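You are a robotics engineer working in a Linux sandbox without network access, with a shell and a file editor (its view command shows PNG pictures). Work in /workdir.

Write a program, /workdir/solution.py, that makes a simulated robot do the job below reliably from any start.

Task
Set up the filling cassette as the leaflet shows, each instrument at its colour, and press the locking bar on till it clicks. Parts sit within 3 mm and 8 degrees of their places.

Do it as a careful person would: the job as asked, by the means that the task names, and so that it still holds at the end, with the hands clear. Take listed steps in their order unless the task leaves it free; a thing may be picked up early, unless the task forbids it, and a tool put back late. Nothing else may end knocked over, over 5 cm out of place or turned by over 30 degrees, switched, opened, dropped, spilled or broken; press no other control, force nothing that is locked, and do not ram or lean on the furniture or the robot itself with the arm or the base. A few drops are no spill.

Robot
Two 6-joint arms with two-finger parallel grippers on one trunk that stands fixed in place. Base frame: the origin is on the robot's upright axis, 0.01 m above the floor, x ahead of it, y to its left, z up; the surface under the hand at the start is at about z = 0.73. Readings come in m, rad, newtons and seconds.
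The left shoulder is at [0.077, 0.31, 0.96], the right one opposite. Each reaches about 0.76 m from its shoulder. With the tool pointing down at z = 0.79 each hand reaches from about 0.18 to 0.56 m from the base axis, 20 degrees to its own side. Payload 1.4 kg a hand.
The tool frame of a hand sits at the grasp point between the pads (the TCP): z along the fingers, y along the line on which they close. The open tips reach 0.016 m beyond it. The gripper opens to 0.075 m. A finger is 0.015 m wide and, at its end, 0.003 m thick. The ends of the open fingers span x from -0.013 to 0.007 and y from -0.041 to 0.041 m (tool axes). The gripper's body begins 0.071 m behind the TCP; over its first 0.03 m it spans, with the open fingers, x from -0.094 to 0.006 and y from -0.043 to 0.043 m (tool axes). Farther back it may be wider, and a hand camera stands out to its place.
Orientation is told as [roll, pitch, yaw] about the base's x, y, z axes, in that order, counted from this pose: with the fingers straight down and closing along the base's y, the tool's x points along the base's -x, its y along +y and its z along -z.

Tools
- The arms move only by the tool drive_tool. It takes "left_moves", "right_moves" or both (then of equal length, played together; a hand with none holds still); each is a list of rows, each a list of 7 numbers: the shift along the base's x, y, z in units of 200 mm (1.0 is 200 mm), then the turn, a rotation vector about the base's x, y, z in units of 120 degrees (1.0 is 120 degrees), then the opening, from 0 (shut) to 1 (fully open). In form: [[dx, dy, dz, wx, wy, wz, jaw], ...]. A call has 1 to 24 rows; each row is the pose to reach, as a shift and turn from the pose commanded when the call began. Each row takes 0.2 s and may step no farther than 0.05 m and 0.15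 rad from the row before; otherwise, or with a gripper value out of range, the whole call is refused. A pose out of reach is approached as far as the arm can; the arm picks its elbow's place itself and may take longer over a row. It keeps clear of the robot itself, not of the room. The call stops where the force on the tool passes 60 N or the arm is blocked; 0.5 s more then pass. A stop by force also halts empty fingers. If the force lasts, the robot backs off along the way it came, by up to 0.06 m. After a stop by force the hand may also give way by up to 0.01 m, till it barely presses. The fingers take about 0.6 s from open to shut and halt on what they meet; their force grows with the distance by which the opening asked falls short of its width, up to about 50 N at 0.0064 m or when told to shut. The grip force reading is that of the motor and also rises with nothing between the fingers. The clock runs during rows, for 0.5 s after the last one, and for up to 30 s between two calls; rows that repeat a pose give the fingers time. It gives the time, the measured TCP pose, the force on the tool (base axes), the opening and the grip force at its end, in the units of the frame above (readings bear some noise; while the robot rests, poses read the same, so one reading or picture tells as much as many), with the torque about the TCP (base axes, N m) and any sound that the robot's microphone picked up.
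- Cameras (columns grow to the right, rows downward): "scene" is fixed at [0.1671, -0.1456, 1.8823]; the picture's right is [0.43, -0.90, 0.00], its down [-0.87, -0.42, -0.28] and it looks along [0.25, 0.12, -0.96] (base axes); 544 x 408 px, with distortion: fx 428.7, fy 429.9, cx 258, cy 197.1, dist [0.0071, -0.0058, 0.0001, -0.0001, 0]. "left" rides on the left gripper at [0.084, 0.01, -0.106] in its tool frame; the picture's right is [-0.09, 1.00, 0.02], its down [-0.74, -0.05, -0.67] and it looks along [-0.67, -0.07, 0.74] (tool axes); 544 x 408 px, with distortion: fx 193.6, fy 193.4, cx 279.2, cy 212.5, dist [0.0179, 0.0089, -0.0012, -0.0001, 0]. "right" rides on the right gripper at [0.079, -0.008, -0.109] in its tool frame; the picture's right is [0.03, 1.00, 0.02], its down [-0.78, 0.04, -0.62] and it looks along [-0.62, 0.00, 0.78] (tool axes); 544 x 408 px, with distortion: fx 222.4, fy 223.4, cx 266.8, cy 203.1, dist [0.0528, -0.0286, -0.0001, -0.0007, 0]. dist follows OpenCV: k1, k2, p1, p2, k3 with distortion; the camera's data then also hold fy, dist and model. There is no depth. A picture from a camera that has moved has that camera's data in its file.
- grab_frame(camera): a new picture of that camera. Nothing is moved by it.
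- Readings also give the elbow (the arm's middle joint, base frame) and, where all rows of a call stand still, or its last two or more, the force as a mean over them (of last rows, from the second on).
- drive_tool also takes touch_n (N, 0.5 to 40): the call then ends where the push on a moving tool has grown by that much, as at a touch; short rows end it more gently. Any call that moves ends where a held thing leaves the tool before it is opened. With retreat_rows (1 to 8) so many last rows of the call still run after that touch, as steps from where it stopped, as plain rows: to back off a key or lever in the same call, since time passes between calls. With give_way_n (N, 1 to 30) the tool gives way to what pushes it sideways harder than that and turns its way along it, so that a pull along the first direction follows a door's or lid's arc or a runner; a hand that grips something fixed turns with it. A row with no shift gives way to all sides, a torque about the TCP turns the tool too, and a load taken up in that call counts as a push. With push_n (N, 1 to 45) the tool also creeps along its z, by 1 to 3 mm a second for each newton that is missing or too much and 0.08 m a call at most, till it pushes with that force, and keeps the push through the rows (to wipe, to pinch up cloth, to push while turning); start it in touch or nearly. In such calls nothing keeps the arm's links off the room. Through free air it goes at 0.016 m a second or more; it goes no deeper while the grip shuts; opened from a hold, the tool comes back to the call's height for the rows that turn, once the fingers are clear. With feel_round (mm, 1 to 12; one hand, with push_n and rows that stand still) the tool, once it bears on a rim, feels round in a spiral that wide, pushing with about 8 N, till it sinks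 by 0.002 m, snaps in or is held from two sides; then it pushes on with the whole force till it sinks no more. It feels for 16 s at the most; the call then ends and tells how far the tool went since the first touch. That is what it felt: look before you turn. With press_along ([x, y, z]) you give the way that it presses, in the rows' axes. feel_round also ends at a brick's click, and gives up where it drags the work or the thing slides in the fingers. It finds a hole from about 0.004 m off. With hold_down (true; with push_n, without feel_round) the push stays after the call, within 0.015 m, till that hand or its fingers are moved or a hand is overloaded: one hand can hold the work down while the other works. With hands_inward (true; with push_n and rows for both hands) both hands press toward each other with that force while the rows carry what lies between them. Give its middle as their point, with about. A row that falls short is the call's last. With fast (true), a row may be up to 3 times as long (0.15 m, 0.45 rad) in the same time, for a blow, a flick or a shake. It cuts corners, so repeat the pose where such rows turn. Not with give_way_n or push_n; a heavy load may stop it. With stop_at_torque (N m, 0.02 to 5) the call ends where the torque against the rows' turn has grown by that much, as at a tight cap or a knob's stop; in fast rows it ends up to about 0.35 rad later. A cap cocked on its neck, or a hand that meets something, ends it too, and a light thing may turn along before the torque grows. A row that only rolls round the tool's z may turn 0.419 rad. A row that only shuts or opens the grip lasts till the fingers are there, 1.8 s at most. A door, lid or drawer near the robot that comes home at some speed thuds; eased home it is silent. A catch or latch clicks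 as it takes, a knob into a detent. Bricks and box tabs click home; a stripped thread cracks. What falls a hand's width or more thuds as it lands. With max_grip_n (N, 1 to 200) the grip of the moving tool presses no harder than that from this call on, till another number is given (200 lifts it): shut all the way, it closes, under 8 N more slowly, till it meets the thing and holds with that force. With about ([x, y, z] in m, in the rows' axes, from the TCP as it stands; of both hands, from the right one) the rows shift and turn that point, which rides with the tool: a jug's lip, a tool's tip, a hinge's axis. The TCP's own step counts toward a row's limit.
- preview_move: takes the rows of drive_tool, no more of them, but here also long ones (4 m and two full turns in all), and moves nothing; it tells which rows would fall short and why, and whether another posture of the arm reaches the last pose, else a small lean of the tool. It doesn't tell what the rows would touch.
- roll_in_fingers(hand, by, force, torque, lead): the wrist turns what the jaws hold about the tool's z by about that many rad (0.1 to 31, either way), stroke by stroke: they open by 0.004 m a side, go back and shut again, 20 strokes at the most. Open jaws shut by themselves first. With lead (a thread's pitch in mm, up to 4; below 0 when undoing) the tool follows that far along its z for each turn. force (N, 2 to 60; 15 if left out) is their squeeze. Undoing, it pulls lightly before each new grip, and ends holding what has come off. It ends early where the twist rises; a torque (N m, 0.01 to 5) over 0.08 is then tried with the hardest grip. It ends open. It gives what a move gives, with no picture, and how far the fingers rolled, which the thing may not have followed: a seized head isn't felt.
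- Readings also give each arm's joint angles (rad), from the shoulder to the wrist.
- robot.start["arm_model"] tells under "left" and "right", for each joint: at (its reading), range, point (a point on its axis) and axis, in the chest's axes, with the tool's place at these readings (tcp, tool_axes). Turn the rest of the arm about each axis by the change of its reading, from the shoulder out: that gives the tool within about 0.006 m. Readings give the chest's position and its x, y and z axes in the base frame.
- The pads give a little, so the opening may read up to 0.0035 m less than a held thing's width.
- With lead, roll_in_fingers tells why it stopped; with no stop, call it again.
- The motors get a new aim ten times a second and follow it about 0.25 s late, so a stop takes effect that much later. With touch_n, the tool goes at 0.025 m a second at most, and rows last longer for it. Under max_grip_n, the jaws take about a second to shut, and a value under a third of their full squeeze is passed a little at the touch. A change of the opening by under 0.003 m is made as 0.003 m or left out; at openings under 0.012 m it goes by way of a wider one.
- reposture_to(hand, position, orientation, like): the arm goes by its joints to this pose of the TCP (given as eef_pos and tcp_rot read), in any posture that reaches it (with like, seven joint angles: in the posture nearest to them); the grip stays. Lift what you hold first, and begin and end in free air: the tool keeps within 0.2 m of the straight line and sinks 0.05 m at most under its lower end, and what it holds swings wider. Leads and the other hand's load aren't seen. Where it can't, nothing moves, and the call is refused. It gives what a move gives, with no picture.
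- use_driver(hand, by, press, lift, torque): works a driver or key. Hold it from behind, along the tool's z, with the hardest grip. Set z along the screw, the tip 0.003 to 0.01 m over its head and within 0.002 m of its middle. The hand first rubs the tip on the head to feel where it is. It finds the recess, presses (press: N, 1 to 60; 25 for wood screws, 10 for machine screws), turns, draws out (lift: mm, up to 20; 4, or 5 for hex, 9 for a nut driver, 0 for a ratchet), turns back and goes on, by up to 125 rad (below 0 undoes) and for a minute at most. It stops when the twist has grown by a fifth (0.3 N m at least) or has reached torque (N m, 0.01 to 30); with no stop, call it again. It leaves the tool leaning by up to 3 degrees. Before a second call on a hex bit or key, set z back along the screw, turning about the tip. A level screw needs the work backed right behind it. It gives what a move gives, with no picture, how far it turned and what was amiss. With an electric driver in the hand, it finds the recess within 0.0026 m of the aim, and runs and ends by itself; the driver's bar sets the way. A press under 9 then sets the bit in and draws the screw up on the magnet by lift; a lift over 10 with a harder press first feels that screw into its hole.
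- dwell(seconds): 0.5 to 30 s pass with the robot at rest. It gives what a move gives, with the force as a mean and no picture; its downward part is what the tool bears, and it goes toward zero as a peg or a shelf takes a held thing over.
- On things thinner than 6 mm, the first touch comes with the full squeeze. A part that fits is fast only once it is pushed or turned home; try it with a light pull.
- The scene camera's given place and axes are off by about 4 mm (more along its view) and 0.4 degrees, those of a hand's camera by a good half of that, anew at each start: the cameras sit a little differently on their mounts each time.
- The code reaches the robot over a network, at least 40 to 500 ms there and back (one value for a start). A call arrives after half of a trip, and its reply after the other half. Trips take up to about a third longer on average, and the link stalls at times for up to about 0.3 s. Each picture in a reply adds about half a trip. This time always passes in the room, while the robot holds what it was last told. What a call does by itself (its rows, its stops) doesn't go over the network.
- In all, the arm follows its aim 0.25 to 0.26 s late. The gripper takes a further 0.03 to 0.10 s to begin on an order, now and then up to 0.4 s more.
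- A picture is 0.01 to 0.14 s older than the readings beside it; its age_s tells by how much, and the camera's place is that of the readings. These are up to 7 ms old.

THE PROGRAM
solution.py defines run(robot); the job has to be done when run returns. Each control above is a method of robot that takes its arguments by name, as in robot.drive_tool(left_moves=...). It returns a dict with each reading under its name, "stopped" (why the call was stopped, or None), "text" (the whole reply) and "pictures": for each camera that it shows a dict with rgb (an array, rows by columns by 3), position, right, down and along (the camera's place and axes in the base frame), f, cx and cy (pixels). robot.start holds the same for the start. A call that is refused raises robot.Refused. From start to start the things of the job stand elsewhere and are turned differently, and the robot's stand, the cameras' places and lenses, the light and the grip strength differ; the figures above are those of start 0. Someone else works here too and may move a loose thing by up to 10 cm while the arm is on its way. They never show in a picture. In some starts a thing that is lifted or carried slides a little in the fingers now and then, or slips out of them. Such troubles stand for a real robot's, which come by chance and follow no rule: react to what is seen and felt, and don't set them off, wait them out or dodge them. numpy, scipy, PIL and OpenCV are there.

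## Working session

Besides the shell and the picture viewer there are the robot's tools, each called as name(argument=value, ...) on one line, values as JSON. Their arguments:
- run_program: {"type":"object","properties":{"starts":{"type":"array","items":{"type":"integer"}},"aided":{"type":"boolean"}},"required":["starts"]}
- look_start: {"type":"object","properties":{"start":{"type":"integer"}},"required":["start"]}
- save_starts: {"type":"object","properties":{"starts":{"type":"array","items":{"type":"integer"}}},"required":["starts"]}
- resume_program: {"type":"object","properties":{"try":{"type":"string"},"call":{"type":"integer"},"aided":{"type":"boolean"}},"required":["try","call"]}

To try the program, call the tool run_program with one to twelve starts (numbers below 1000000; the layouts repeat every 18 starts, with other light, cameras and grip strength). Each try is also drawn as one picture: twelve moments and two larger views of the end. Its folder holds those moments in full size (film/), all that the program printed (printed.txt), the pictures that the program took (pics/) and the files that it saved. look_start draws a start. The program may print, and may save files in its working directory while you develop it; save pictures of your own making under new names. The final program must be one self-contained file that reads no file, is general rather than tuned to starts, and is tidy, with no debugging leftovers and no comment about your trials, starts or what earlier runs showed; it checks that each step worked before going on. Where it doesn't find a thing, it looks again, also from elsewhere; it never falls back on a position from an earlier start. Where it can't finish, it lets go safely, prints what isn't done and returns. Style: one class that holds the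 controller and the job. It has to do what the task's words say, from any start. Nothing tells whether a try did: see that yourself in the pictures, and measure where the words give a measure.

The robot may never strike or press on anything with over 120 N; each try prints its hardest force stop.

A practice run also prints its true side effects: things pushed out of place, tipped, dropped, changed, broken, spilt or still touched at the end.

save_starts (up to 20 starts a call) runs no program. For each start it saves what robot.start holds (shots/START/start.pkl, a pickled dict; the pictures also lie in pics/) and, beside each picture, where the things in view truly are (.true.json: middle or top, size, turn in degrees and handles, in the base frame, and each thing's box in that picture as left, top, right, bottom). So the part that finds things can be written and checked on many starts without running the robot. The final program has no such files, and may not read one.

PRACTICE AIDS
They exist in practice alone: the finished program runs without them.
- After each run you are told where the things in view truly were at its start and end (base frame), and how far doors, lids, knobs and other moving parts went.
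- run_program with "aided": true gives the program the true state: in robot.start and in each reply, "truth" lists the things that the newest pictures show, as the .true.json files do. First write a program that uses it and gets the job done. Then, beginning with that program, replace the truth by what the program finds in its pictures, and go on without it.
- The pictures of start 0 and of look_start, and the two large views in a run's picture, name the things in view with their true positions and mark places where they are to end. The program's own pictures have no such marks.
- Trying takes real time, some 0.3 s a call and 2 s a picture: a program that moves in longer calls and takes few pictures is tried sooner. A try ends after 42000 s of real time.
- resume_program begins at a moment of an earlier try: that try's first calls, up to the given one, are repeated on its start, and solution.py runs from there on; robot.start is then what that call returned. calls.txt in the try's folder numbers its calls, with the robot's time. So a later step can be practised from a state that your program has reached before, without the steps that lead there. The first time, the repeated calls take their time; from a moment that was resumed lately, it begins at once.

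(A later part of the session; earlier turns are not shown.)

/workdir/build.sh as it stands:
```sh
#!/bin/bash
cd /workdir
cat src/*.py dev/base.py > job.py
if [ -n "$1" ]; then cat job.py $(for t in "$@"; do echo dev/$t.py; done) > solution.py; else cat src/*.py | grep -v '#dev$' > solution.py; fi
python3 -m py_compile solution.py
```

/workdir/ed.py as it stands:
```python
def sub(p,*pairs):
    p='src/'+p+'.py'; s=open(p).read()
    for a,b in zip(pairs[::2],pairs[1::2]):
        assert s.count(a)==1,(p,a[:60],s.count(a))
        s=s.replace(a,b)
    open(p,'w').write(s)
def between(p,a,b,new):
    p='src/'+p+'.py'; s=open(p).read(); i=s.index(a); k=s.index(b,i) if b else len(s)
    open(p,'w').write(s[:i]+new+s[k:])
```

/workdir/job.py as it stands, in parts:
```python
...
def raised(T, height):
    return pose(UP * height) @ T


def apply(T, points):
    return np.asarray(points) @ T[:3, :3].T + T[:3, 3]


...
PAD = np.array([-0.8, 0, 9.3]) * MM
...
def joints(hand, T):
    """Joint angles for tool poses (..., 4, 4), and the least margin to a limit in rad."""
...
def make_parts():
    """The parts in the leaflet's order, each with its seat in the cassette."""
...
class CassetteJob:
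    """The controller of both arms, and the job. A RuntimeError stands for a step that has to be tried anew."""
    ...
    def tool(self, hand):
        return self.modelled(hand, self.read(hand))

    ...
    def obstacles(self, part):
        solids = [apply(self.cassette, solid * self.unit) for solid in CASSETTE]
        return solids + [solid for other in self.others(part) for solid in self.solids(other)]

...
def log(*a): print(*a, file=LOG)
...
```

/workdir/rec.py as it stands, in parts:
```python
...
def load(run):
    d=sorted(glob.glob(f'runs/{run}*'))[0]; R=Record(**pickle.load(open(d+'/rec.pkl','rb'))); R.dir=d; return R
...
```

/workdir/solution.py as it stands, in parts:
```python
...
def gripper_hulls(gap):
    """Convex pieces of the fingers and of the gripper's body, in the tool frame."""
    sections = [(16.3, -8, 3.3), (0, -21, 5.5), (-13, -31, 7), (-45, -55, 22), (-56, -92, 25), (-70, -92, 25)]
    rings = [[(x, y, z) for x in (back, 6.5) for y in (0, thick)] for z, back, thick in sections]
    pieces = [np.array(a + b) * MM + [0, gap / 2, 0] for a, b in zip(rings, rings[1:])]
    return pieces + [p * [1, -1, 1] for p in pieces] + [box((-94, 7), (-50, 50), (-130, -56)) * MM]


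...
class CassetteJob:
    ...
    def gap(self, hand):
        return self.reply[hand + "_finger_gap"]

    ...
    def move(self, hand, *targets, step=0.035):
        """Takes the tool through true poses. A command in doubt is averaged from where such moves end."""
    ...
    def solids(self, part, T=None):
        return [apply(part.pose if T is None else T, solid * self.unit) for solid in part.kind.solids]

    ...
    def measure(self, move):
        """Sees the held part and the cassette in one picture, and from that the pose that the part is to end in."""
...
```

View /workdir/v/a.png

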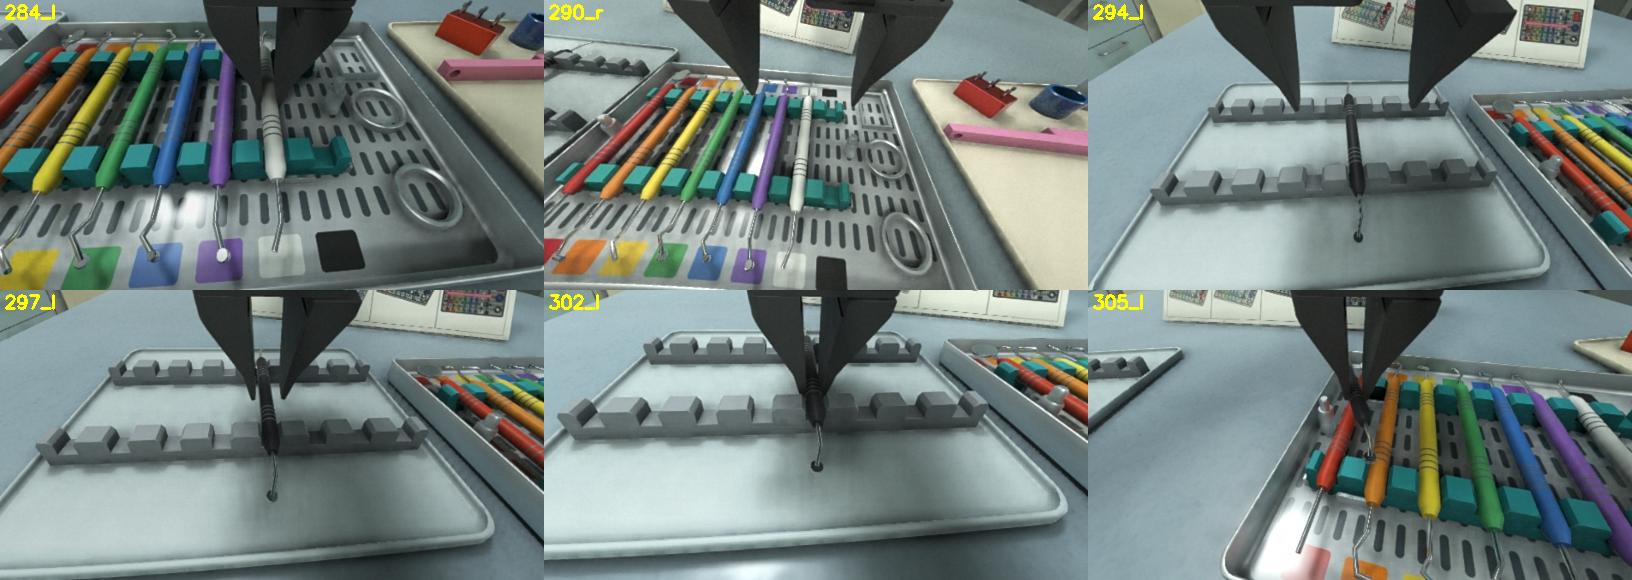

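```bash
cd /workdir && grep -n "GRIP_FORCE" src/*.py | head -3 && cat > x21.py <<'E'
import glob,re,numpy as np
rows=[]
for f in sorted(glob.glob('runs/0[345]*/log.txt')):
    cur=None
    for l in open(f):
        m=re.match(r'PLAN (\d+) (.*?) (left|right) .*?cost \S+ \[([^\]]*)\]',l)
        if m: cur=(m[2],float(m[4].split()[0]),m[1])
        m=re.match(r' +error (\d+) \[([^\]]*)\]',l)
        if m and cur:
            e=[float(x) for x in m[2].split()]; rows.append((f[5:-8],cur[0],abs(cur[1]),abs(e[4])*.0573,cur[2])); cur=None
for kind in ('instrument','rail','bar'):
    A=np.array([(r[2],r[3]) for r in rows if kind in r[1]])
    for lo,hi in ((0,3),(3,9),(9,15),(15,22),(22,200)):
        a=A[(A[:,0]>=lo)&(A[:,0]<hi),1]
        if len(a): print(kind,lo,hi,len(a),'>5:',(a>5).sum(),'>15:',(a>15).sum(),'>25:',(a>25).sum(),'max %.0f'%a.max())
print([(r[0],r[1][:3],r[4],round(r[2]),round(r[3])) for r in rows if r[3]>18 and 'instr' in r[1]])
E
python3 x21.py; sed -n '/^def grips/,/^def lean/p' src/2c_plan.py; grep -n "^HANDLE" -A4 src/1b_shapes.py
```

```text
src/2c_plan.py:6:GRIP_FORCE = 25
src/3c_job.py:87:            self.set_jaw(hand, 0, max_grip_n=GRIP_FORCE)
instrument 0 3 530 >5: 0 >15: 0 >25: 0 max 2
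instrument 9 15 59 >5: 0 >15: 0 >25: 0 max 2
instrument 15 22 132 >5: 1 >15: 1 >25: 0 max 18
rail 0 3 177 >5: 0 >15: 0 >25: 0 max 1
bar 0 3 60 >5: 0 >15: 0 >25: 0 max 1
[]
def grips(kind, lying, unit):
    """All ways to take a part from above as it lies: tool poses in its frame, with widths and costs."""
    tools, widths, costs = [], [], []
    for middle, axis, width, reach, cost in kind.grips:
        for side in (1, -1):
            x, y, z = side * lying[:3, :3] @ axis
            level = pose(R=rot(UP * np.arctan2(-x, y)) @ rot(ALONG * np.arcsin(np.clip(z, -1, 1))))
            for pitch in range(-30, 46, 5) if abs(z) < 0.6 else ():
                T = level @ turn("y", -pitch) @ DOWN
                lowest = 7 * MM * (abs(T[2, 0]) + abs(T[2, 2]))
                shift = level[:3, 2] * (lowest - reach * unit)
                tools.append(inv(lying) @ pose(apply(lying, np.array(middle) * unit) + shift) @ T @ pose(-PAD))
                widths.append(width * unit)
                costs.append(cost + 30 * max(abs(z) - 0.4, 0))
    tools, widths, costs = np.reshape(tools, (-1, 4, 4)), np.array(widths), np.array(costs, float)
    for width in set(widths) if len(kind.solids) > 1 else ():
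        fingers = gripper_points(width + 2 * PLAY)
        points = placed(tools[widths == width], fingers[fingers[:, 2] > -0.015]) / unit
        apart = abs(points - np.clip(points, kind.solids[0].min(0), kind.solids[0].max(0))).max(-1).min(-1)
        costs[widths == width] += np.where(apart < 0.3, np.inf, 0)
    return tools, widths, costs


def placed(tools, points):
    return points @ tools[:, :3, :3].transpose(0, 2, 1) + tools[:, None, :3, 3]


def lean_cost(tools):
121:HANDLE = make_kind(
122-    handle_shape(), ends=[(-40, 0, 0), (40, 0, 0)], entry=8, aim=1.5, leeway=1.2, looms=1.0,
123-    extra=[box((-84, 84), (-6, 6), (-1, 1))],
124-    grips=[((x, 0, 0), (0, np.cos(a), np.sin(a)), 10, reach,
125-            abs(x) / 20 + 4 * abs(a) + (8 - reach) * (10 + abs(x)) / 40)
```

```bash
cd /workdir && sed -n '/^def reach_cost/,/^$/p' src/2c_plan.py && cat > x22.py <<'E'
from rec import *
out=[]
for d in sorted(glob.glob('runs/053*')+glob.glob('runs/046*')):
    R=load(d[5:])
    for n,v in R.shots.items():
        if v.held and 2<=v.held[0]<10:
            lever=norm(((v.tool@v.held[1])[:3,3]-apply(v.tool,PAD))[:2])
            if lever>.006:
                j=CassetteJob.__new__(CassetteJob); j.unit=R.unit; j.cassette=v.cassette; j.parts=make_parts()
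                for p,(T,s) in zip(j.parts,v.parts): p.pose=T
                top=max(s[:,2].max() for s in j.obstacles(j.parts[v.held[0]]))
                out.append([top-R.table]+[joints(v.name,raised(v.tool,top+.018+c-v.tool[2,3]))[1] for c in (np.clip(1.8*lever,.012,.04),np.clip(3.5*lever,.012,.065))])
A=np.array(out); print(len(A),'top mm',np.percentile(A[:,0],[0,50,100])*1e3,'margin mrad old',np.percentile(A[:,1],[0,1,5,50])*1e3,'new',np.percentile(A[:,2],[0,1,5,50])*1e3)
E
python3 x22.py
```

```text
def reach_cost(hand, tools):
    """Zero where the arm takes a tool pose, and one well above it, with ease; infinite where it can't."""
    q, margin = joints(hand, tools)
    margin = np.minimum(margin, joints(hand, raised(tools, 0.06))[1])
    return np.where(margin > 0.06, 20 * np.maximum(0.4 - margin, 0) ** 2 + 0.1 * abs(q[..., 5]), np.inf)

264 top mm [37.7 42.6 46.9] margin mrad old [ 18.8  55.4 189.6 569.3] new [-341.5 -245.8   53.7  455.5]
```

```bash
cd /workdir && python3 - <<'E'
from ed import *
between('3c_job','        top = max(solid[:, 2].max() for solid in self.obstacles(part)) + np.clip','    def measure(self, move):','''        top = max(solid[:, 2].max() for solid in self.obstacles(part))
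        load = np.vstack(self.solids(part, arm.hold) + gripper_hulls(self.gap(hand)))
        for clearance in np.linspace(np.clip(3.5 * lever, 0.012, 0.065), np.clip(1.8 * lever, 0.012, 0.04), 4):
            ends = np.array([raised(T, max(top + clearance - apply(T, load)[:, 2].min(), 0.014, least))
                             for T, least in ((here, 0), (there, height))])
            if joints(hand, ends)[1].min() > 0.1:
                break
        arm.lifted = True
        self.move(hand, raised(here, 0.012), step=0.006)
        self.move(hand, *ends, raised(there, height), step=0.025)

''')
E
./build.sh && cp solution.py solution_v14.py && cp -r src src_v14 && grep -nE "truth|#dev|pickle|open\(|log\(|FAKE" solution.py | grep -v "np.log"; awk 'length>120' solution.py; diff solution_v13.py solution.py | grep -c '^[<>]'
```

```text
10
```

run_program(starts=[342,343,346,347,348,351,352,353,354,355,357,359])

```text
start 342: the program ran to its end; ended at 817 s after 527 calls; force stops 0; side effects: none; picture: runs/058_start342/film.png
truly, at the start (base frame, m): filling cassette middle [0.468, -0.162, 0.749], turned 98.0 degrees; silicone rail middle [0.468, -0.479, 0.747], turned 89.0 degrees; silicone rail middle [0.501, -0.474, 0.747], turned 93.0 degrees; red mirror middle [0.487, 0.116, 0.752], turned -84.0 degrees; orange explorer middle [0.478, 0.206, 0.752], turned -84.0 degrees; yellow pocket probe middle [0.493, 0.056, 0.752], turned -84.0 degrees; green excavator middle [0.471, 0.266, 0.752], turned -84.0 degrees; blue plugger middle [0.481, 0.176, 0.752], turned -84.0 degrees; purple burnisher middle [0.49, 0.086, 0.752], turned -84.0 degrees; white liner applicator middle [0.475, 0.235, 0.752], turned -84.0 degrees; black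 composite paddle middle [0.484, 0.145, 0.752], turned -84.0 degrees; red bur stand middle [0.608, -0.372, 0.756], turned 10.0 degrees; liner cup middle [0.587, -0.458, 0.751], turned -168.0 degrees; pellet holder middle [0.626, -0.559, 0.754], turned -9.0 degrees; locking bar middle [0.546, -0.482, 0.747], turned 99.0 degrees; cream fittings tray middle [0.531, -0.472, 0.736], turned -87.0 degrees
truly, at the end (base frame, m): filling cassette middle [0.468, -0.162, 0.749], turned 98.0 degrees; silicone rail middle [0.513, -0.181, 0.747], turned 98.0 degrees; silicone rail middle [0.43, -0.192, 0.747], turned 98.0 degrees; red mirror middle [0.484, -0.281, 0.752], turned 98.0 degrees; orange explorer middle [0.48, -0.254, 0.752], turned -82.0 degrees; yellow pocket probe middle [0.477, -0.227, 0.752], turned -82.0 degrees; green excavator middle [0.474, -0.2, 0.752], turned -82.0 degrees; blue plugger middle [0.469, -0.173, 0.752], turned -82.0 degrees; purple burnisher middle [0.466, -0.147, 0.752], turned -82.0 degrees; white liner applicator middle [0.463, -0.12, 0.752], turned -82.0 degrees; black composite paddle middle [0.457, -0.094, 0.752], turned -82.0 degrees; red bur stand middle [0.395, -0.049, 0.756], turned 98.0 degrees; liner cup middle [0.455, -0.041, 0.751], turned -69.0 degrees; pellet holder middle [0.514, -0.032, 0.755], turned 73.0 degrees; locking bar middle [0.471, -0.186, 0.768], turned 98.0 degrees; cream fittings tray middle [0.531, -0.472, 0.736], turned -87.0 degrees
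The cassette is set up, and the locking bar has clicked.

start 343: the program ran to its end; ended at 843 s after 483 calls; force stops 0; side effects: none; picture: runs/058_start343/film.png
truly, at the start (base frame, m): filling cassette middle [0.45, 0.002, 0.751], turned -86.0 degrees; silicone rail middle [0.385, -0.34, 0.749], turned 97.0 degrees; silicone rail middle [0.416, -0.331, 0.749], turned -79.0 degrees; red mirror middle [0.427, 0.271, 0.754], turned -79.0 degrees; orange explorer middle [0.41, 0.362, 0.754], turned -79.0 degrees; yellow pocket probe middle [0.439, 0.211, 0.754], turned -79.0 degrees; green excavator middle [0.399, 0.421, 0.754], turned -79.0 degrees; blue plugger middle [0.416, 0.332, 0.754], turned -79.0 degrees; purple burnisher middle [0.433, 0.241, 0.754], turned -79.0 degrees; white liner applicator middle [0.405, 0.391, 0.754], turned -79.0 degrees; black composite paddle middle [0.422, 0.301, 0.754], turned -79.0 degrees; red bur stand middle [0.515, -0.25, 0.758], turned 154.0 degrees; liner cup middle [0.506, -0.304, 0.753], turned 144.0 degrees; pellet holder middle [0.529, -0.395, 0.756], turned 120.0 degrees; locking bar middle [0.471, -0.321, 0.749], turned 95.0 degrees; grey drying tray middle [0.419, 0.316, 0.746], turned -79.0 degrees
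truly, at the end (base frame, m): filling cassette middle [0.451, 0.002, 0.751], turned -86.0 degrees; silicone rail middle [0.406, 0.024, 0.749], turned 94.0 degrees; silicone rail middle [0.491, 0.03, 0.749], turned -86.0 degrees; red mirror middle [0.441, 0.123, 0.754], turned -86.0 degrees; orange explorer middle [0.443, 0.096, 0.754], turned -86.0 degrees; yellow pocket probe middle [0.446, 0.069, 0.754], turned -86.0 degrees; green excavator middle [0.447, 0.041, 0.754], turned -86.0 degrees; blue plugger middle [0.451, 0.014, 0.754], turned -86.0 degrees; purple burnisher middle [0.452, -0.013, 0.754], turned -86.0 degrees; white liner applicator middle [0.455, -0.042, 0.754], turned -86.0 degrees; black composite paddle middle [0.455, -0.068, 0.754], turned -86.0 degrees; red bur stand middle [0.517, -0.117, 0.758], turned -86.0 degrees; liner cup middle [0.457, -0.121, 0.753], turned -150.0 degrees; pellet holder middle [0.397, -0.125, 0.757], turned -175.0 degrees; locking bar middle [0.449, 0.027, 0.771], turned 94.0 degrees; grey drying tray middle [0.419, 0.317, 0.746], turned -79.0 degrees
The cassette is set up, and the locking bar has clicked.

start 346: the program ran to its end; ended at 761 s after 485 calls; force stops 0; side effects: none; picture: runs/058_start346/film.png
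truly, at the start (base frame, m): filling cassette middle [0.505, -0.053, 0.76], turned -94.0 degrees; silicone rail middle [0.497, -0.378, 0.759], turned 106.0 degrees; silicone rail middle [0.534, -0.392, 0.759], turned -76.0 degrees; red mirror middle [0.51, 0.2, 0.763], turned -98.0 degrees; orange explorer middle [0.522, 0.283, 0.763], turned -98.0 degrees; yellow pocket probe middle [0.503, 0.145, 0.763], turned -98.0 degrees; green excavator middle [0.529, 0.337, 0.763], turned -98.0 degrees; blue plugger middle [0.518, 0.255, 0.763], turned -98.0 degrees; purple burnisher middle [0.514, 0.227, 0.763], turned 82.0 degrees; white liner applicator middle [0.526, 0.31, 0.763], turned -98.0 degrees; black composite paddle middle [0.507, 0.172, 0.763], turned 82.0 degrees; red bur stand middle [0.589, -0.282, 0.768], turned 37.0 degrees; liner cup middle [0.612, -0.35, 0.763], turned -16.0 degrees; pellet holder middle [0.66, -0.398, 0.766], turned -108.0 degrees; locking bar middle [0.574, -0.369, 0.759], turned 109.0 degrees; cream fittings tray middle [0.563, -0.367, 0.749], turned -73.0 degrees
truly, at the end (base frame, m): filling cassette middle [0.505, -0.052, 0.76], turned -94.0 degrees; silicone rail middle [0.468, -0.026, 0.759], turned 86.0 degrees; silicone rail middle [0.546, -0.031, 0.759], turned -94.0 degrees; red mirror middle [0.513, 0.059, 0.763], turned -94.0 degrees; orange explorer middle [0.511, 0.033, 0.763], turned -94.0 degrees; yellow pocket probe middle [0.51, 0.009, 0.763], turned -94.0 degrees; green excavator middle [0.507, -0.017, 0.763], turned -94.0 degrees; blue plugger middle [0.506, -0.041, 0.763], turned -94.0 degrees; purple burnisher middle [0.504, -0.067, 0.763], turned 86.0 degrees; white liner applicator middle [0.503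, -0.092, 0.763], turned -93.0 degrees; black composite paddle middle [0.502, -0.116, 0.763], turned 86.0 degrees; red bur stand middle [0.551, -0.168, 0.767], turned 86.0 degrees; liner cup middle [0.495, -0.165, 0.763], turned 41.0 degrees; pellet holder middle [0.44, -0.161, 0.766], turned -52.0 degrees; locking bar middle [0.507, -0.029, 0.779], turned 86.0 degrees; cream fittings tray middle [0.563, -0.367, 0.749], turned -73.0 degrees
The cassette is set up, and the locking bar has clicked.

start 347: the program ran to its end; ended at 817 s after 461 calls; force stops 0; side effects: none; picture: runs/058_start347/film.png
truly, at the start (base frame, m): filling cassette middle [0.414, 0.006, 0.761], turned -87.0 degrees; silicone rail middle [0.347, -0.31, 0.759], turned 95.0 degrees; silicone rail middle [0.393, -0.318, 0.759], turned -80.0 degrees; red mirror middle [0.45, 0.264, 0.765], turned -89.0 degrees; orange explorer middle [0.448, 0.354, 0.765], turned -89.0 degrees; yellow pocket probe middle [0.452, 0.204, 0.765], turned -89.0 degrees; green excavator middle [0.447, 0.413, 0.765], turned -89.0 degrees; blue plugger middle [0.451, 0.234, 0.765], turned -89.0 degrees; purple burnisher middle [0.449, 0.324, 0.765], turned -89.0 degrees; white liner applicator middle [0.448, 0.383, 0.765], turned -89.0 degrees; black composite paddle middle [0.45, 0.293, 0.765], turned -89.0 degrees; red bur stand middle [0.512, -0.244, 0.769], turned -58.0 degrees; liner cup middle [0.516, -0.322, 0.763], turned 93.0 degrees; pellet holder middle [0.534, -0.368, 0.767], turned 61.0 degrees; locking bar middle [0.465, -0.305, 0.757], turned 92.0 degrees; cream fittings tray middle [0.445, -0.309, 0.748], turned -84.0 degrees
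truly, at the end (base frame, m): filling cassette middle [0.414, 0.006, 0.761], turned -87.0 degrees; silicone rail middle [0.372, 0.03, 0.759], turned 93.0 degrees; silicone rail middle [0.455, 0.034, 0.759], turned -87.0 degrees; red mirror middle [0.408, 0.126, 0.764], turned -87.0 degrees; orange explorer middle [0.41, 0.099, 0.764], turned -87.0 degrees; yellow pocket probe middle [0.411, 0.072, 0.764], turned -87.0 degrees; green excavator middle [0.412, 0.045, 0.764], turned -87.0 degrees; blue plugger middle [0.413, 0.019, 0.764], turned -87.0 degrees; purple burnisher middle [0.414, -0.008, 0.764], turned -87.0 degrees; white liner applicator middle [0.417, -0.036, 0.764], turned -87.0 degrees; black composite paddle middle [0.417, -0.062, 0.764], turned -87.0 degrees; red bur stand middle [0.476, -0.112, 0.769], turned 93.0 degrees; liner cup middle [0.417, -0.114, 0.764], turned 156.0 degrees; pellet holder middle [0.358, -0.118, 0.767], turned 123.0 degrees; locking bar middle [0.413, 0.031, 0.781], turned 93.0 degrees; cream fittings tray middle [0.445, -0.309, 0.748], turned -84.0 degrees
The cassette is set up, and the locking bar has clicked.

start 348: the program ran to its end; ended at 868 s after 508 calls; force stops 0; side effects: none; picture: runs/058_start348/film.png
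truly, at the start (base frame, m): filling cassette middle [0.527, -0.026, 0.761], turned -83.0 degrees; silicone rail middle [0.463, -0.393, 0.759], turned 100.0 degrees; silicone rail middle [0.494, -0.381, 0.759], turned 98.0 degrees; red mirror middle [0.499, 0.244, 0.764], turned -92.0 degrees; orange explorer middle [0.504, 0.335, 0.764], turned -92.0 degrees; yellow pocket probe middle [0.498, 0.184, 0.764], turned -92.0 degrees; green excavator middle [0.506, 0.395, 0.764], turned -92.0 degrees; blue plugger middle [0.503, 0.305, 0.764], turned -92.0 degrees; purple burnisher middle [0.505, 0.364, 0.764], turned 88.0 degrees; white liner applicator middle [0.499, 0.214, 0.764], turned 88.0 degrees; black composite paddle middle [0.501, 0.274, 0.764], turned -92.0 degrees; red bur stand middle [0.582, -0.289, 0.768], turned 151.0 degrees; liner cup middle [0.591, -0.36, 0.763], turned -59.0 degrees; pellet holder middle [0.616, -0.434, 0.767], turned 88.0 degrees; locking bar middle [0.54, -0.353, 0.759], turned 103.0 degrees; cream fittings tray middle [0.525, -0.366, 0.748], turned -73.0 degrees
truly, at the end (base frame, m): filling cassette middle [0.527, -0.026, 0.761], turned -83.0 degrees; silicone rail middle [0.484, -0.006, 0.759], turned 97.0 degrees; silicone rail middle [0.566, 0.004, 0.759], turned 96.0 degrees; red mirror middle [0.513, 0.093, 0.764], turned -83.0 degrees; orange explorer middle [0.518, 0.067, 0.764], turned -84.0 degrees; yellow pocket probe middle [0.521, 0.04, 0.764], turned -83.0 degrees; green excavator middle [0.524, 0.013, 0.764], turned -84.0 degrees; blue plugger middle [0.527, -0.014, 0.764], turned -84.0 degrees; purple burnisher middle [0.529, -0.042, 0.764], turned 96.0 degrees; white liner applicator middle [0.533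, -0.068, 0.764], turned 96.0 degrees; black composite paddle middle [0.536, -0.095, 0.764], turned -84.0 degrees; red bur stand middle [0.599, -0.14, 0.768], turned 97.0 degrees; liner cup middle [0.538, -0.147, 0.763], turned 11.0 degrees; pellet holder middle [0.48, -0.153, 0.767], turned 155.0 degrees; locking bar middle [0.525, -0.001, 0.78], turned 97.0 degrees; cream fittings tray middle [0.525, -0.366, 0.748], turned -73.0 degrees
The cassette is set up, and the locking bar has clicked.

start 351: the program ran to its end; ended at 916 s after 497 calls; force stops 0; side effects: none; picture: runs/058_start351/film.png
truly, at the start (base frame, m): filling cassette middle [0.494, -0.132, 0.753], turned -95.0 degrees; silicone rail middle [0.435, -0.427, 0.752], turned 90.0 degrees; silicone rail middle [0.49, -0.421, 0.752], turned 87.0 degrees; red mirror middle [0.498, 0.126, 0.756], turned -87.0 degrees; orange explorer middle [0.492, 0.266, 0.756], turned -87.0 degrees; yellow pocket probe middle [0.502, 0.07, 0.756], turned -87.0 degrees; green excavator middle [0.495, 0.21, 0.756], turned -87.0 degrees; blue plugger middle [0.496, 0.182, 0.756], turned -87.0 degrees; purple burnisher middle [0.5, 0.098, 0.756], turned -87.0 degrees; white liner applicator middle [0.493, 0.237, 0.756], turned -87.0 degrees; black composite paddle middle [0.498, 0.153, 0.756], turned -87.0 degrees; red bur stand middle [0.594, -0.361, 0.761], turned 99.0 degrees; liner cup middle [0.596, -0.449, 0.756], turned 13.0 degrees; pellet holder middle [0.57, -0.399, 0.759], turned 164.0 degrees; locking bar middle [0.523, -0.413, 0.752], turned -95.0 degrees; grey drying tray middle [0.497, 0.167, 0.749], turned -87.0 degrees
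truly, at the end (base frame, m): filling cassette middle [0.494, -0.132, 0.753], turned -95.0 degrees; silicone rail middle [0.535, -0.112, 0.752], turned 85.0 degrees; silicone rail middle [0.458, -0.105, 0.752], turned 85.0 degrees; red mirror middle [0.504, -0.02, 0.756], turned -95.0 degrees; orange explorer middle [0.502, -0.046, 0.756], turned -95.0 degrees; yellow pocket probe middle [0.501, -0.072, 0.756], turned -95.0 degrees; green excavator middle [0.497, -0.096, 0.756], turned -95.0 degrees; blue plugger middle [0.495, -0.121, 0.756], turned -95.0 degrees; purple burnisher middle [0.492, -0.146, 0.756], turned -95.0 degrees; white liner applicator middle [0.491, -0.172, 0.756], turned -95.0 degrees; black composite paddle middle [0.488, -0.196, 0.756], turned -95.0 degrees; red bur stand middle [0.536, -0.25, 0.76], turned -95.0 degrees; liner cup middle [0.48, -0.244, 0.755], turned 81.0 degrees; pellet holder middle [0.426, -0.239, 0.759], turned -126.0 degrees; locking bar middle [0.496, -0.109, 0.772], turned -95.0 degrees; cream fittings tray middle [0.516, -0.423, 0.742], turned -93.0 degrees
The cassette is set up, and the locking bar has clicked.

start 352: the program ran to its end; ended at 990 s after 527 calls; force stops 0; side effects: none; picture: runs/058_start352/film.png
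truly, at the start (base frame, m): filling cassette middle [0.506, -0.07, 0.756], turned 155.0 degrees; silicone rail middle [0.428, -0.379, 0.754], turned 80.0 degrees; silicone rail middle [0.468, -0.395, 0.754], turned 83.0 degrees; red mirror middle [0.517, 0.193, 0.759], turned -87.0 degrees; orange explorer middle [0.512, 0.28, 0.759], turned -87.0 degrees; yellow pocket probe middle [0.521, 0.135, 0.759], turned -87.0 degrees; green excavator middle [0.509, 0.338, 0.759], turned -87.0 degrees; blue plugger middle [0.514, 0.251, 0.759], turned -87.0 degrees; purple burnisher middle [0.519, 0.165, 0.759], turned -87.0 degrees; white liner applicator middle [0.511, 0.308, 0.759], turned -87.0 degrees; black composite paddle middle [0.516, 0.221, 0.759], turned -87.0 degrees; red bur stand middle [0.571, -0.355, 0.763], turned -131.0 degrees; liner cup middle [0.569, -0.42, 0.758], turned 60.0 degrees; pellet holder middle [0.563, -0.521, 0.762], turned 31.0 degrees; locking bar middle [0.511, -0.407, 0.754], turned 87.0 degrees; cream fittings tray middle [0.496, -0.406, 0.744], turned -93.0 degrees
truly, at the end (base frame, m): filling cassette middle [0.506, -0.07, 0.756], turned 155.0 degrees; silicone rail middle [0.545, -0.044, 0.754], turned 155.0 degrees; silicone rail middle [0.511, -0.116, 0.754], turned 155.0 degrees; red mirror middle [0.61, -0.118, 0.759], turned 155.0 degrees; orange explorer middle [0.586, -0.108, 0.759], turned 155.0 degrees; yellow pocket probe middle [0.562, -0.098, 0.759], turned -25.0 degrees; green excavator middle [0.539, -0.085, 0.759], turned 155.0 degrees; blue plugger middle [0.515, -0.075, 0.759], turned 155.0 degrees; purple burnisher middle [0.493, -0.063, 0.759], turned 155.0 degrees; white liner applicator middle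 [0.468, -0.053, 0.759], turned 155.0 degrees; black composite paddle middle [0.446, -0.042, 0.759], turned 155.0 degrees; red bur stand middle [0.377, -0.071, 0.763], turned 155.0 degrees; liner cup middle [0.402, -0.017, 0.758], turned 79.0 degrees; pellet holder middle [0.426, 0.033, 0.762], turned 80.0 degrees; locking bar middle [0.528, -0.08, 0.775], turned 155.0 degrees; cream fittings tray middle [0.496, -0.406, 0.744], turned -93.0 degrees
The cassette is set up, and the locking bar has clicked.

start 353: the program ran to its end; ended at 1279 s after 648 calls; force stops 0; side effects: none; picture: runs/058_start353/film.png
truly, at the start (base frame, m): filling cassette middle [0.479, -0.121, 0.749], turned 178.0 degrees; silicone rail middle [0.424, -0.468, 0.748], turned 92.0 degrees; silicone rail middle [0.478, -0.438, 0.748], turned 90.0 degrees; red mirror middle [0.495, 0.144, 0.752], turned -76.0 degrees; orange explorer middle [0.475, 0.226, 0.752], turned -76.0 degrees; yellow pocket probe middle [0.51, 0.09, 0.752], turned -76.0 degrees; green excavator middle [0.462, 0.28, 0.752], turned -76.0 degrees; blue plugger middle [0.482, 0.199, 0.752], turned -76.0 degrees; purple burnisher middle [0.503, 0.117, 0.752], turned -76.0 degrees; white liner applicator middle [0.469, 0.252, 0.752], turned -76.0 degrees; black composite paddle middle [0.489, 0.171, 0.752], turned -76.0 degrees; red bur stand middle [0.556, -0.377, 0.757], turned -91.0 degrees; liner cup middle [0.572, -0.449, 0.752], turned 16.0 degrees; pellet holder middle [0.552, -0.531, 0.755], turned 173.0 degrees; locking bar middle [0.51, -0.464, 0.748], turned 89.0 degrees; grey drying tray middle [0.486, 0.185, 0.745], turned -76.0 degrees
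truly, at the end (base frame, m): filling cassette middle [0.479, -0.121, 0.749], turned 178.0 degrees; silicone rail middle [0.504, -0.084, 0.748], turned 177.0 degrees; silicone rail middle [0.5, -0.161, 0.748], turned 178.0 degrees; red mirror middle [0.589, -0.126, 0.752], turned 177.0 degrees; orange explorer middle [0.565, -0.125, 0.752], turned 178.0 degrees; yellow pocket probe middle [0.54, -0.123, 0.752], turned -3.0 degrees; green excavator middle [0.515, -0.122, 0.752], turned 177.0 degrees; blue plugger middle [0.489, -0.12, 0.752], turned 177.0 degrees; purple burnisher middle [0.465, -0.119, 0.752], turned 177.0 degrees; white liner applicator middle [0.439, -0.12, 0.752], turned 177.0 degrees; black composite paddle middle [0.415, -0.118, 0.752], turned 177.0 degrees; red bur stand middle [0.365, -0.169, 0.756], turned -2.0 degrees; liner cup middle [0.367, -0.113, 0.752], turned 57.0 degrees; pellet holder middle [0.369, -0.059, 0.755], turned -131.0 degrees; locking bar middle [0.502, -0.122, 0.768], turned 178.0 degrees; cream fittings tray middle [0.498, -0.454, 0.738], turned -94.0 degrees
The cassette is set up, and the locking bar has clicked.

start 354: the program ran to its end; ended at 1100 s after 628 calls; force stops 0; side effects: none; picture: runs/058_start354/film.png
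truly, at the start (base frame, m): filling cassette middle [0.524, -0.045, 0.758], turned 11.0 degrees; silicone rail middle [0.473, -0.393, 0.757], turned -81.0 degrees; silicone rail middle [0.524, -0.37, 0.757], turned 84.0 degrees; red mirror middle [0.511, 0.163, 0.761], turned -95.0 degrees; orange explorer middle [0.518, 0.244, 0.761], turned -95.0 degrees; yellow pocket probe middle [0.507, 0.11, 0.761], turned -95.0 degrees; green excavator middle [0.522, 0.296, 0.761], turned -95.0 degrees; blue plugger middle [0.516, 0.217, 0.761], turned -95.0 degrees; purple burnisher middle [0.509, 0.137, 0.761], turned -95.0 degrees; white liner applicator middle [0.52, 0.27, 0.761], turned -95.0 degrees; black composite paddle middle [0.514, 0.19, 0.761], turned -95.0 degrees; red bur stand middle [0.613, -0.296, 0.765], turned -54.0 degrees; liner cup middle [0.62, -0.412, 0.761], turned -109.0 degrees; pellet holder middle [0.593, -0.477, 0.764], turned -145.0 degrees; locking bar middle [0.56, -0.371, 0.757], turned 87.0 degrees; cream fittings tray middle [0.546, -0.383, 0.747], turned -93.0 degrees
truly, at the end (base frame, m): filling cassette middle [0.524, -0.045, 0.758], turned 10.0 degrees; silicone rail middle [0.509, -0.086, 0.756], turned 10.0 degrees; silicone rail middle [0.495, -0.013, 0.756], turned -170.0 degrees; red mirror middle [0.42, -0.065, 0.761], turned 11.0 degrees; orange explorer middle [0.443, -0.059, 0.761], turned -170.0 degrees; yellow pocket probe middle [0.466, -0.056, 0.761], turned -170.0 degrees; green excavator middle [0.49, -0.051, 0.761], turned -170.0 degrees; blue plugger middle [0.514, -0.046, 0.761], turned -170.0 degrees; purple burnisher middle [0.538, -0.043, 0.761], turned -170.0 degrees; white liner applicator middle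 [0.562, -0.039, 0.761], turned -170.0 degrees; black composite paddle middle [0.585, -0.033, 0.761], turned -170.0 degrees; red bur stand middle [0.62, 0.024, 0.765], turned 10.0 degrees; liner cup middle [0.631, -0.029, 0.76], turned -68.0 degrees; pellet holder middle [0.64, -0.081, 0.763], turned -104.0 degrees; locking bar middle [0.502, -0.049, 0.775], turned -170.0 degrees; cream fittings tray middle [0.546, -0.383, 0.747], turned -93.0 degrees
The cassette is set up, and the locking bar has clicked.

start 355: the program ran to its end; ended at 934 s after 475 calls; force stops 0; side effects: none; picture: runs/058_start355/film.png
truly, at the start (base frame, m): filling cassette middle [0.456, -0.171, 0.75], turned -96.0 degrees; silicone rail middle [0.369, -0.463, 0.748], turned 81.0 degrees; silicone rail middle [0.42, -0.495, 0.748], turned 93.0 degrees; red mirror middle [0.459, 0.107, 0.753], turned -89.0 degrees; orange explorer middle [0.457, 0.195, 0.753], turned -89.0 degrees; yellow pocket probe middle [0.461, 0.049, 0.753], turned -89.0 degrees; green excavator middle [0.456, 0.253, 0.753], turned -89.0 degrees; blue plugger middle [0.458, 0.166, 0.753], turned -89.0 degrees; purple burnisher middle [0.46, 0.078, 0.753], turned -89.0 degrees; white liner applicator middle [0.456, 0.224, 0.753], turned -89.0 degrees; black composite paddle middle [0.459, 0.136, 0.753], turned -89.0 degrees; red bur stand middle [0.503, -0.401, 0.757], turned 92.0 degrees; liner cup middle [0.533, -0.474, 0.752], turned -78.0 degrees; pellet holder middle [0.51, -0.536, 0.756], turned -170.0 degrees; locking bar middle [0.469, -0.476, 0.748], turned 97.0 degrees; cream fittings tray middle [0.442, -0.482, 0.738], turned -89.0 degrees
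truly, at the end (base frame, m): filling cassette middle [0.456, -0.171, 0.75], turned -96.0 degrees; silicone rail middle [0.419, -0.143, 0.748], turned 84.0 degrees; silicone rail middle [0.499, -0.151, 0.748], turned 84.0 degrees; red mirror middle [0.469, -0.056, 0.753], turned -95.0 degrees; orange explorer middle [0.466, -0.081, 0.753], turned -96.0 degrees; yellow pocket probe middle [0.464, -0.107, 0.753], turned -96.0 degrees; green excavator middle [0.46, -0.134, 0.753], turned -96.0 degrees; blue plugger middle [0.457, -0.16, 0.753], turned -96.0 degrees; purple burnisher middle [0.454, -0.187, 0.753], turned -96.0 degrees; white liner applicator middle [0.452, -0.212, 0.753], turned -96.0 degrees; black composite paddle middle [0.45, -0.238, 0.753], turned -96.0 degrees; red bur stand middle [0.499, -0.295, 0.757], turned -96.0 degrees; liner cup middle [0.44, -0.288, 0.752], turned -13.0 degrees; pellet holder middle [0.383, -0.282, 0.756], turned -100.0 degrees; locking bar middle [0.459, -0.147, 0.769], turned 84.0 degrees; cream fittings tray middle [0.442, -0.482, 0.738], turned -89.0 degrees
The cassette is set up, and the locking bar has clicked.

start 357: the program ran to its end; ended at 1002 s after 502 calls; force stops 0; side effects: none; picture: runs/058_start357/film.png
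truly, at the start (base frame, m): filling cassette middle [0.448, -0.131, 0.76], turned -98.0 degrees; silicone rail middle [0.361, -0.411, 0.759], turned 86.0 degrees; silicone rail middle [0.396, -0.449, 0.759], turned 90.0 degrees; red mirror middle [0.481, 0.109, 0.763], turned -96.0 degrees; orange explorer middle [0.491, 0.194, 0.763], turned -96.0 degrees; yellow pocket probe middle [0.475, 0.052, 0.763], turned -96.0 degrees; green excavator middle [0.497, 0.251, 0.763], turned -96.0 degrees; blue plugger middle [0.488, 0.166, 0.763], turned -96.0 degrees; purple burnisher middle [0.478, 0.081, 0.763], turned -96.0 degrees; white liner applicator middle [0.494, 0.222, 0.763], turned -96.0 degrees; black composite paddle middle [0.484, 0.137, 0.763], turned -96.0 degrees; red bur stand middle [0.517, -0.388, 0.768], turned -65.0 degrees; liner cup middle [0.516, -0.45, 0.763], turned -172.0 degrees; pellet holder middle [0.499, -0.487, 0.766], turned -65.0 degrees; locking bar middle [0.449, -0.424, 0.759], turned 79.0 degrees; cream fittings tray middle [0.431, -0.438, 0.748], turned -100.0 degrees
truly, at the end (base frame, m): filling cassette middle [0.448, -0.131, 0.76], turned -98.0 degrees; silicone rail middle [0.413, -0.102, 0.758], turned 82.0 degrees; silicone rail middle [0.491, -0.113, 0.758], turned 82.0 degrees; red mirror middle [0.464, -0.018, 0.763], turned -98.0 degrees; orange explorer middle [0.461, -0.044, 0.763], turned -99.0 degrees; yellow pocket probe middle [0.458, -0.069, 0.763], turned -99.0 degrees; green excavator middle [0.453, -0.094, 0.763], turned -98.0 degrees; blue plugger middle [0.45, -0.12, 0.763], turned -98.0 degrees; purple burnisher middle [0.447, -0.145, 0.763], turned -98.0 degrees; white liner applicator middle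 [0.443, -0.171, 0.763], turned -99.0 degrees; black composite paddle middle [0.439, -0.195, 0.763], turned -98.0 degrees; red bur stand middle [0.485, -0.253, 0.767], turned 82.0 degrees; liner cup middle [0.429, -0.245, 0.762], turned -106.0 degrees; pellet holder middle [0.373, -0.236, 0.766], turned 16.0 degrees; locking bar middle [0.452, -0.108, 0.779], turned 82.0 degrees; cream fittings tray middle [0.431, -0.438, 0.748], turned -100.0 degrees
The cassette is set up, and the locking bar has clicked.

start 359: the program ran to its end; ended at 975 s after 590 calls; force stops 0; side effects: none; picture: runs/058_start359/film.png
truly, at the start (base frame, m): filling cassette middle [0.468, -0.118, 0.768], turned -85.0 degrees; silicone rail middle [0.429, -0.41, 0.767], turned 102.0 degrees; silicone rail middle [0.478, -0.425, 0.767], turned 93.0 degrees; red mirror middle [0.449, 0.17, 0.772], turned -95.0 degrees; orange explorer middle [0.457, 0.259, 0.772], turned -95.0 degrees; yellow pocket probe middle [0.445, 0.109, 0.772], turned -95.0 degrees; green excavator middle [0.462, 0.319, 0.772], turned -95.0 degrees; blue plugger middle [0.455, 0.229, 0.772], turned -95.0 degrees; purple burnisher middle [0.46, 0.288, 0.772], turned 85.0 degrees; white liner applicator middle [0.447, 0.14, 0.772], turned 85.0 degrees; black composite paddle middle [0.452, 0.199, 0.772], turned -95.0 degrees; red bur stand middle [0.559, -0.34, 0.776], turned 87.0 degrees; liner cup middle [0.574, -0.389, 0.771], turned -20.0 degrees; pellet holder middle [0.56, -0.496, 0.774], turned -76.0 degrees; locking bar middle [0.509, -0.414, 0.767], turned 96.0 degrees; cream fittings tray middle [0.494, -0.415, 0.756], turned -84.0 degrees
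truly, at the end (base frame, m): filling cassette middle [0.385, -0.14, 0.768], turned -83.0 degrees; silicone rail middle [0.34, -0.121, 0.766], turned 97.0 degrees; silicone rail middle [0.423, -0.11, 0.766], turned 97.0 degrees; red mirror middle [0.369, -0.023, 0.771], turned -83.0 degrees; orange explorer middle [0.373, -0.049, 0.771], turned -83.0 degrees; yellow pocket probe middle [0.378, -0.076, 0.771], turned -83.0 degrees; green excavator middle [0.381, -0.102, 0.771], turned -83.0 degrees; blue plugger middle [0.383, -0.129, 0.771], turned -83.0 degrees; purple burnisher middle [0.386, -0.155, 0.772], turned 97.0 degrees; white liner applicator middle [0.39, -0.182, 0.771], turned 97.0 degrees; black composite paddle middle [0.393, -0.209, 0.772], turned -83.0 degrees; red bur stand middle [0.457, -0.253, 0.776], turned 97.0 degrees; liner cup middle [0.397, -0.26, 0.771], turned 50.0 degrees; pellet holder middle [0.338, -0.268, 0.774], turned -8.0 degrees; locking bar middle [0.382, -0.116, 0.788], turned 97.0 degrees; cream fittings tray middle [0.494, -0.415, 0.756], turned -84.0 degrees
The cassette is set up, and the locking bar has clicked.
```

```bash
cd /workdir && ls && ls runs | tail -15 && ls runs/058_start359 && cat x20.py && cat ends.py && cmp solution.py solution_v14.py && wc solution.py
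```

```text
__pycache__
a1.pkl
a1.py
a2.py
a3.py
b1.pkl
b1.py
b10.py
b11.py
b12.npy
b12.py
b13.py
b14.py
b2.py
b3.py
b3_0.pkl
b3_1.pkl
b3_10.pkl
b3_11.pkl
b3_12.pkl
b3_13.pkl
b3_2.pkl
b3_3.pkl
b3_4.pkl
b3_5.pkl
b3_6.pkl
b3_7.pkl
b3_8.pkl
b3_9.pkl
b4.py
b5.py
b6.py
b7.py
b8.py
b9.npy
b9.py
bias.npy
bias.py
blocked.py
brief.py
build.sh
c1.py
c2.pkl
c2.py
cal1.pkl
cal16.pkl
cal7.pkl
cam.py
cas0.py
cr.py
dev
drops.py
e1.py
e10.py
e11.py
e12.py
e13.py
e14.py
e15.py
e16.py
e17.py
e18.py
e19.py
e2.py
e20.py
e21.py
e22.pkl
e22.py
e23.py
e23.txt
e24.py
e25.py
e26.py
e27.py
e28.py
e29.pkl
e29.py
e3.py
e30.py
e35.txt
e4.npy
e4.py
e42.txt
e44.txt
e45.txt
e5.py
e54.txt
e57.txt
e6.py
e7.py
e8.npy
e8.py
e9.py
eall.txt
ed.py
ends.py
ends2.py
etmp.txt
fin.py
g1.pkl
g1.py
g2.py
g3.py
h1.pkl
h1.py
h2.out
h2.pkl
h2.py
h3.pkl
h3.py
h4.py
h5.py
h6.py
hcases.pkl
hcases_lying.pkl
hd.py
hp.py
hp2.py
hq.py
hr.py
hr2.py
hs.py
ht.py
ht_old.txt
j1.py
j2.py
j3.py
j4.pkl
j4.py
j5.py
job.py
k1.py
k2.py
kin.py
log.txt
m1.py
m2.py
m3.py
m4.pkl
m4.py
m5.py
m6.py
moved.py
nogrip.pkl
p1.py
p2.py
p3.py
p4.py
p5.py
p6.py
p7.py
p8.py
pics
press.pkl
presstest.py
q1.py
q10.py
q11.py
q12.py
q12a.txt
q12b.txt
q13.py
q14.py
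q15.py
q16.py
q17.py
q18.py
q19.py
q2.py
q20.py
q20.txt
q21.py
q22.py
q23.pkl
q23.py
q24.py
q3.py
q4.py
q5.py
q6.py
q7.py
q8.py
q9.py
railseq.py
rec.py
runs
seg.sh
shots
show.py
side.py
sights.pkl
slip.py
solution.py
solution_v10.py
solution_v11.py
solution_v12.py
solution_v13.py
solution_v14.py
solution_v7.py
solution_v8.py
solution_v9.py
src
src_v10
src_v11
src_v12
src_v12a
src_v13
src_v14
src_v2
src_v3
src_v4
src_v5
src_v6
src_v7
src_v8
src_v8a
src_v8b
src_v8pre
src_v9
start0
t1.py
t2.py
t3.py
t4.py
tab.py
tab.txt
tomo.py
v
w1.py
w10.py
w11.pkl
w11.py
w12.py
w13.py
w14.py
w2.py
w3.py
w4.py
w5.py
w6.py
w7.py
w8.py
w9.py
x1.py
x10.py
x11.py
x12.py
x13.py
x14.py
x15.py
x16.py
x17.py
x18.py
x19.py
x2.py
x20.py
x21.py
x22.py
x3.py
x4.py
x5.py
x6.py
x7.py
x8.py
x9.py
xp.py
z.py
057_start334
057_start335
057_start336
058_start342
058_start343
058_start346
058_start347
058_start348
058_start351
058_start352
058_start353
058_start354
058_start355
058_start357
058_start359
calls.txt
film
film.png
pics
printed.txt
solution.py
import glob,json,cv2,sys,numpy as np,solution_v13 as S
np.set_printoptions(precision=0,suppress=True)
d='runs/057_start329'
calls=[l.split() for l in open(d+'/calls.txt') if 'grab' in l]
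files=[f for f in sorted(glob.glob(d+'/pics/*.png')) if '/000_' not in f]
T=S.pose([.414,.006,.75])@S.turn('z',-87)
for c,f in zip(calls,files):
    if not 489<float(c[1])<560: continue
    p=json.load(open(f[:-4]+'.json')); rgb=cv2.imread(f)[...,::-1].astype(np.float32)
    fx=p.get('f',p.get('fx')); K=np.array([[fx,0,p['cx']],[0,p.get('fy',fx),p['cy']],[0,0,1]])
    v=S.Record(name='x',K=K,dist=np.array(p['dist']),maps={},camera=S.CassetteJob.camera_pose(p),free=np.ones(rgb.shape[:2],np.float32),rgb=rgb,glare=0,washed=np.zeros(rgb.shape[:2],np.float32))
    M=S.CassetteJob.camera_pose(dict(position=[.084,.01,-.106],right=[-.09,1,.02],down=[-.74,-.05,-.67],along=[-.67,-.07,.74]))
    F=S.search_cassette(v,T,.001035,v.free); print(c[0],c[1],f.split('/')[-1][:5],None if F is None else F[:3,3]*1e3,'tcp~',(v.camera@np.linalg.inv(M))[:3,3]*1e3)
# offsets of the true end positions from the seats; rows: cassette, 2 rails, red..black, stand, cup, holder, bar (x y z yaw)
import sys, numpy as np
from scipy.optimize import least_squares
N=['rail','rail','red','or','ye','gr','bl','pu','wh','bk','stand','cup','hold','bar']
S=np.array([(-24,40),(-24,-40)]+[(-115+26*k,0) for k in range(8)]+[(117,55),(117,-3),(117,-60),(-24,0)],float)
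for line in open(sys.argv[1]):
    name,rest=line.split(':'); A=np.array([[float(x) for x in r.split()] for r in rest.split(';')]); c=A[0]; P=A[1:]
    def local(v):
        a=np.radians(c[3]+v[0]); R=np.array([[np.cos(a),np.sin(a)],[-np.sin(a),np.cos(a)]])
        L=(P[:,:2]-c[:2])@R.T; s=S.copy(); s[:2,1]=40*np.sign(L[:2,1]); return L-s*v[1]
    def f(v):
        E=local(v); E[2:10,1]=0; return E.ravel()
    v=least_squares(f,[0,1],bounds=([-.5,.8],[.5,1.2])).x; E=local(v); d=np.linalg.norm(E,axis=1)
    yaw=(P[:,3]-c[3]+90)%180-90; yaw[2]=(P[2,3]-c[3]+180)%360-180; yaw[11:13]=0
    print(name,'scale %.3f worst %.1f (%s) yaw %.0f'%(v[1],d.max(),N[d.argmax()],abs(yaw).max()),'dz',(P[:,2]-c[2]).astype(int),'along',E[2:10,1].round(1))
  2015  13844 107531 solution.py
```

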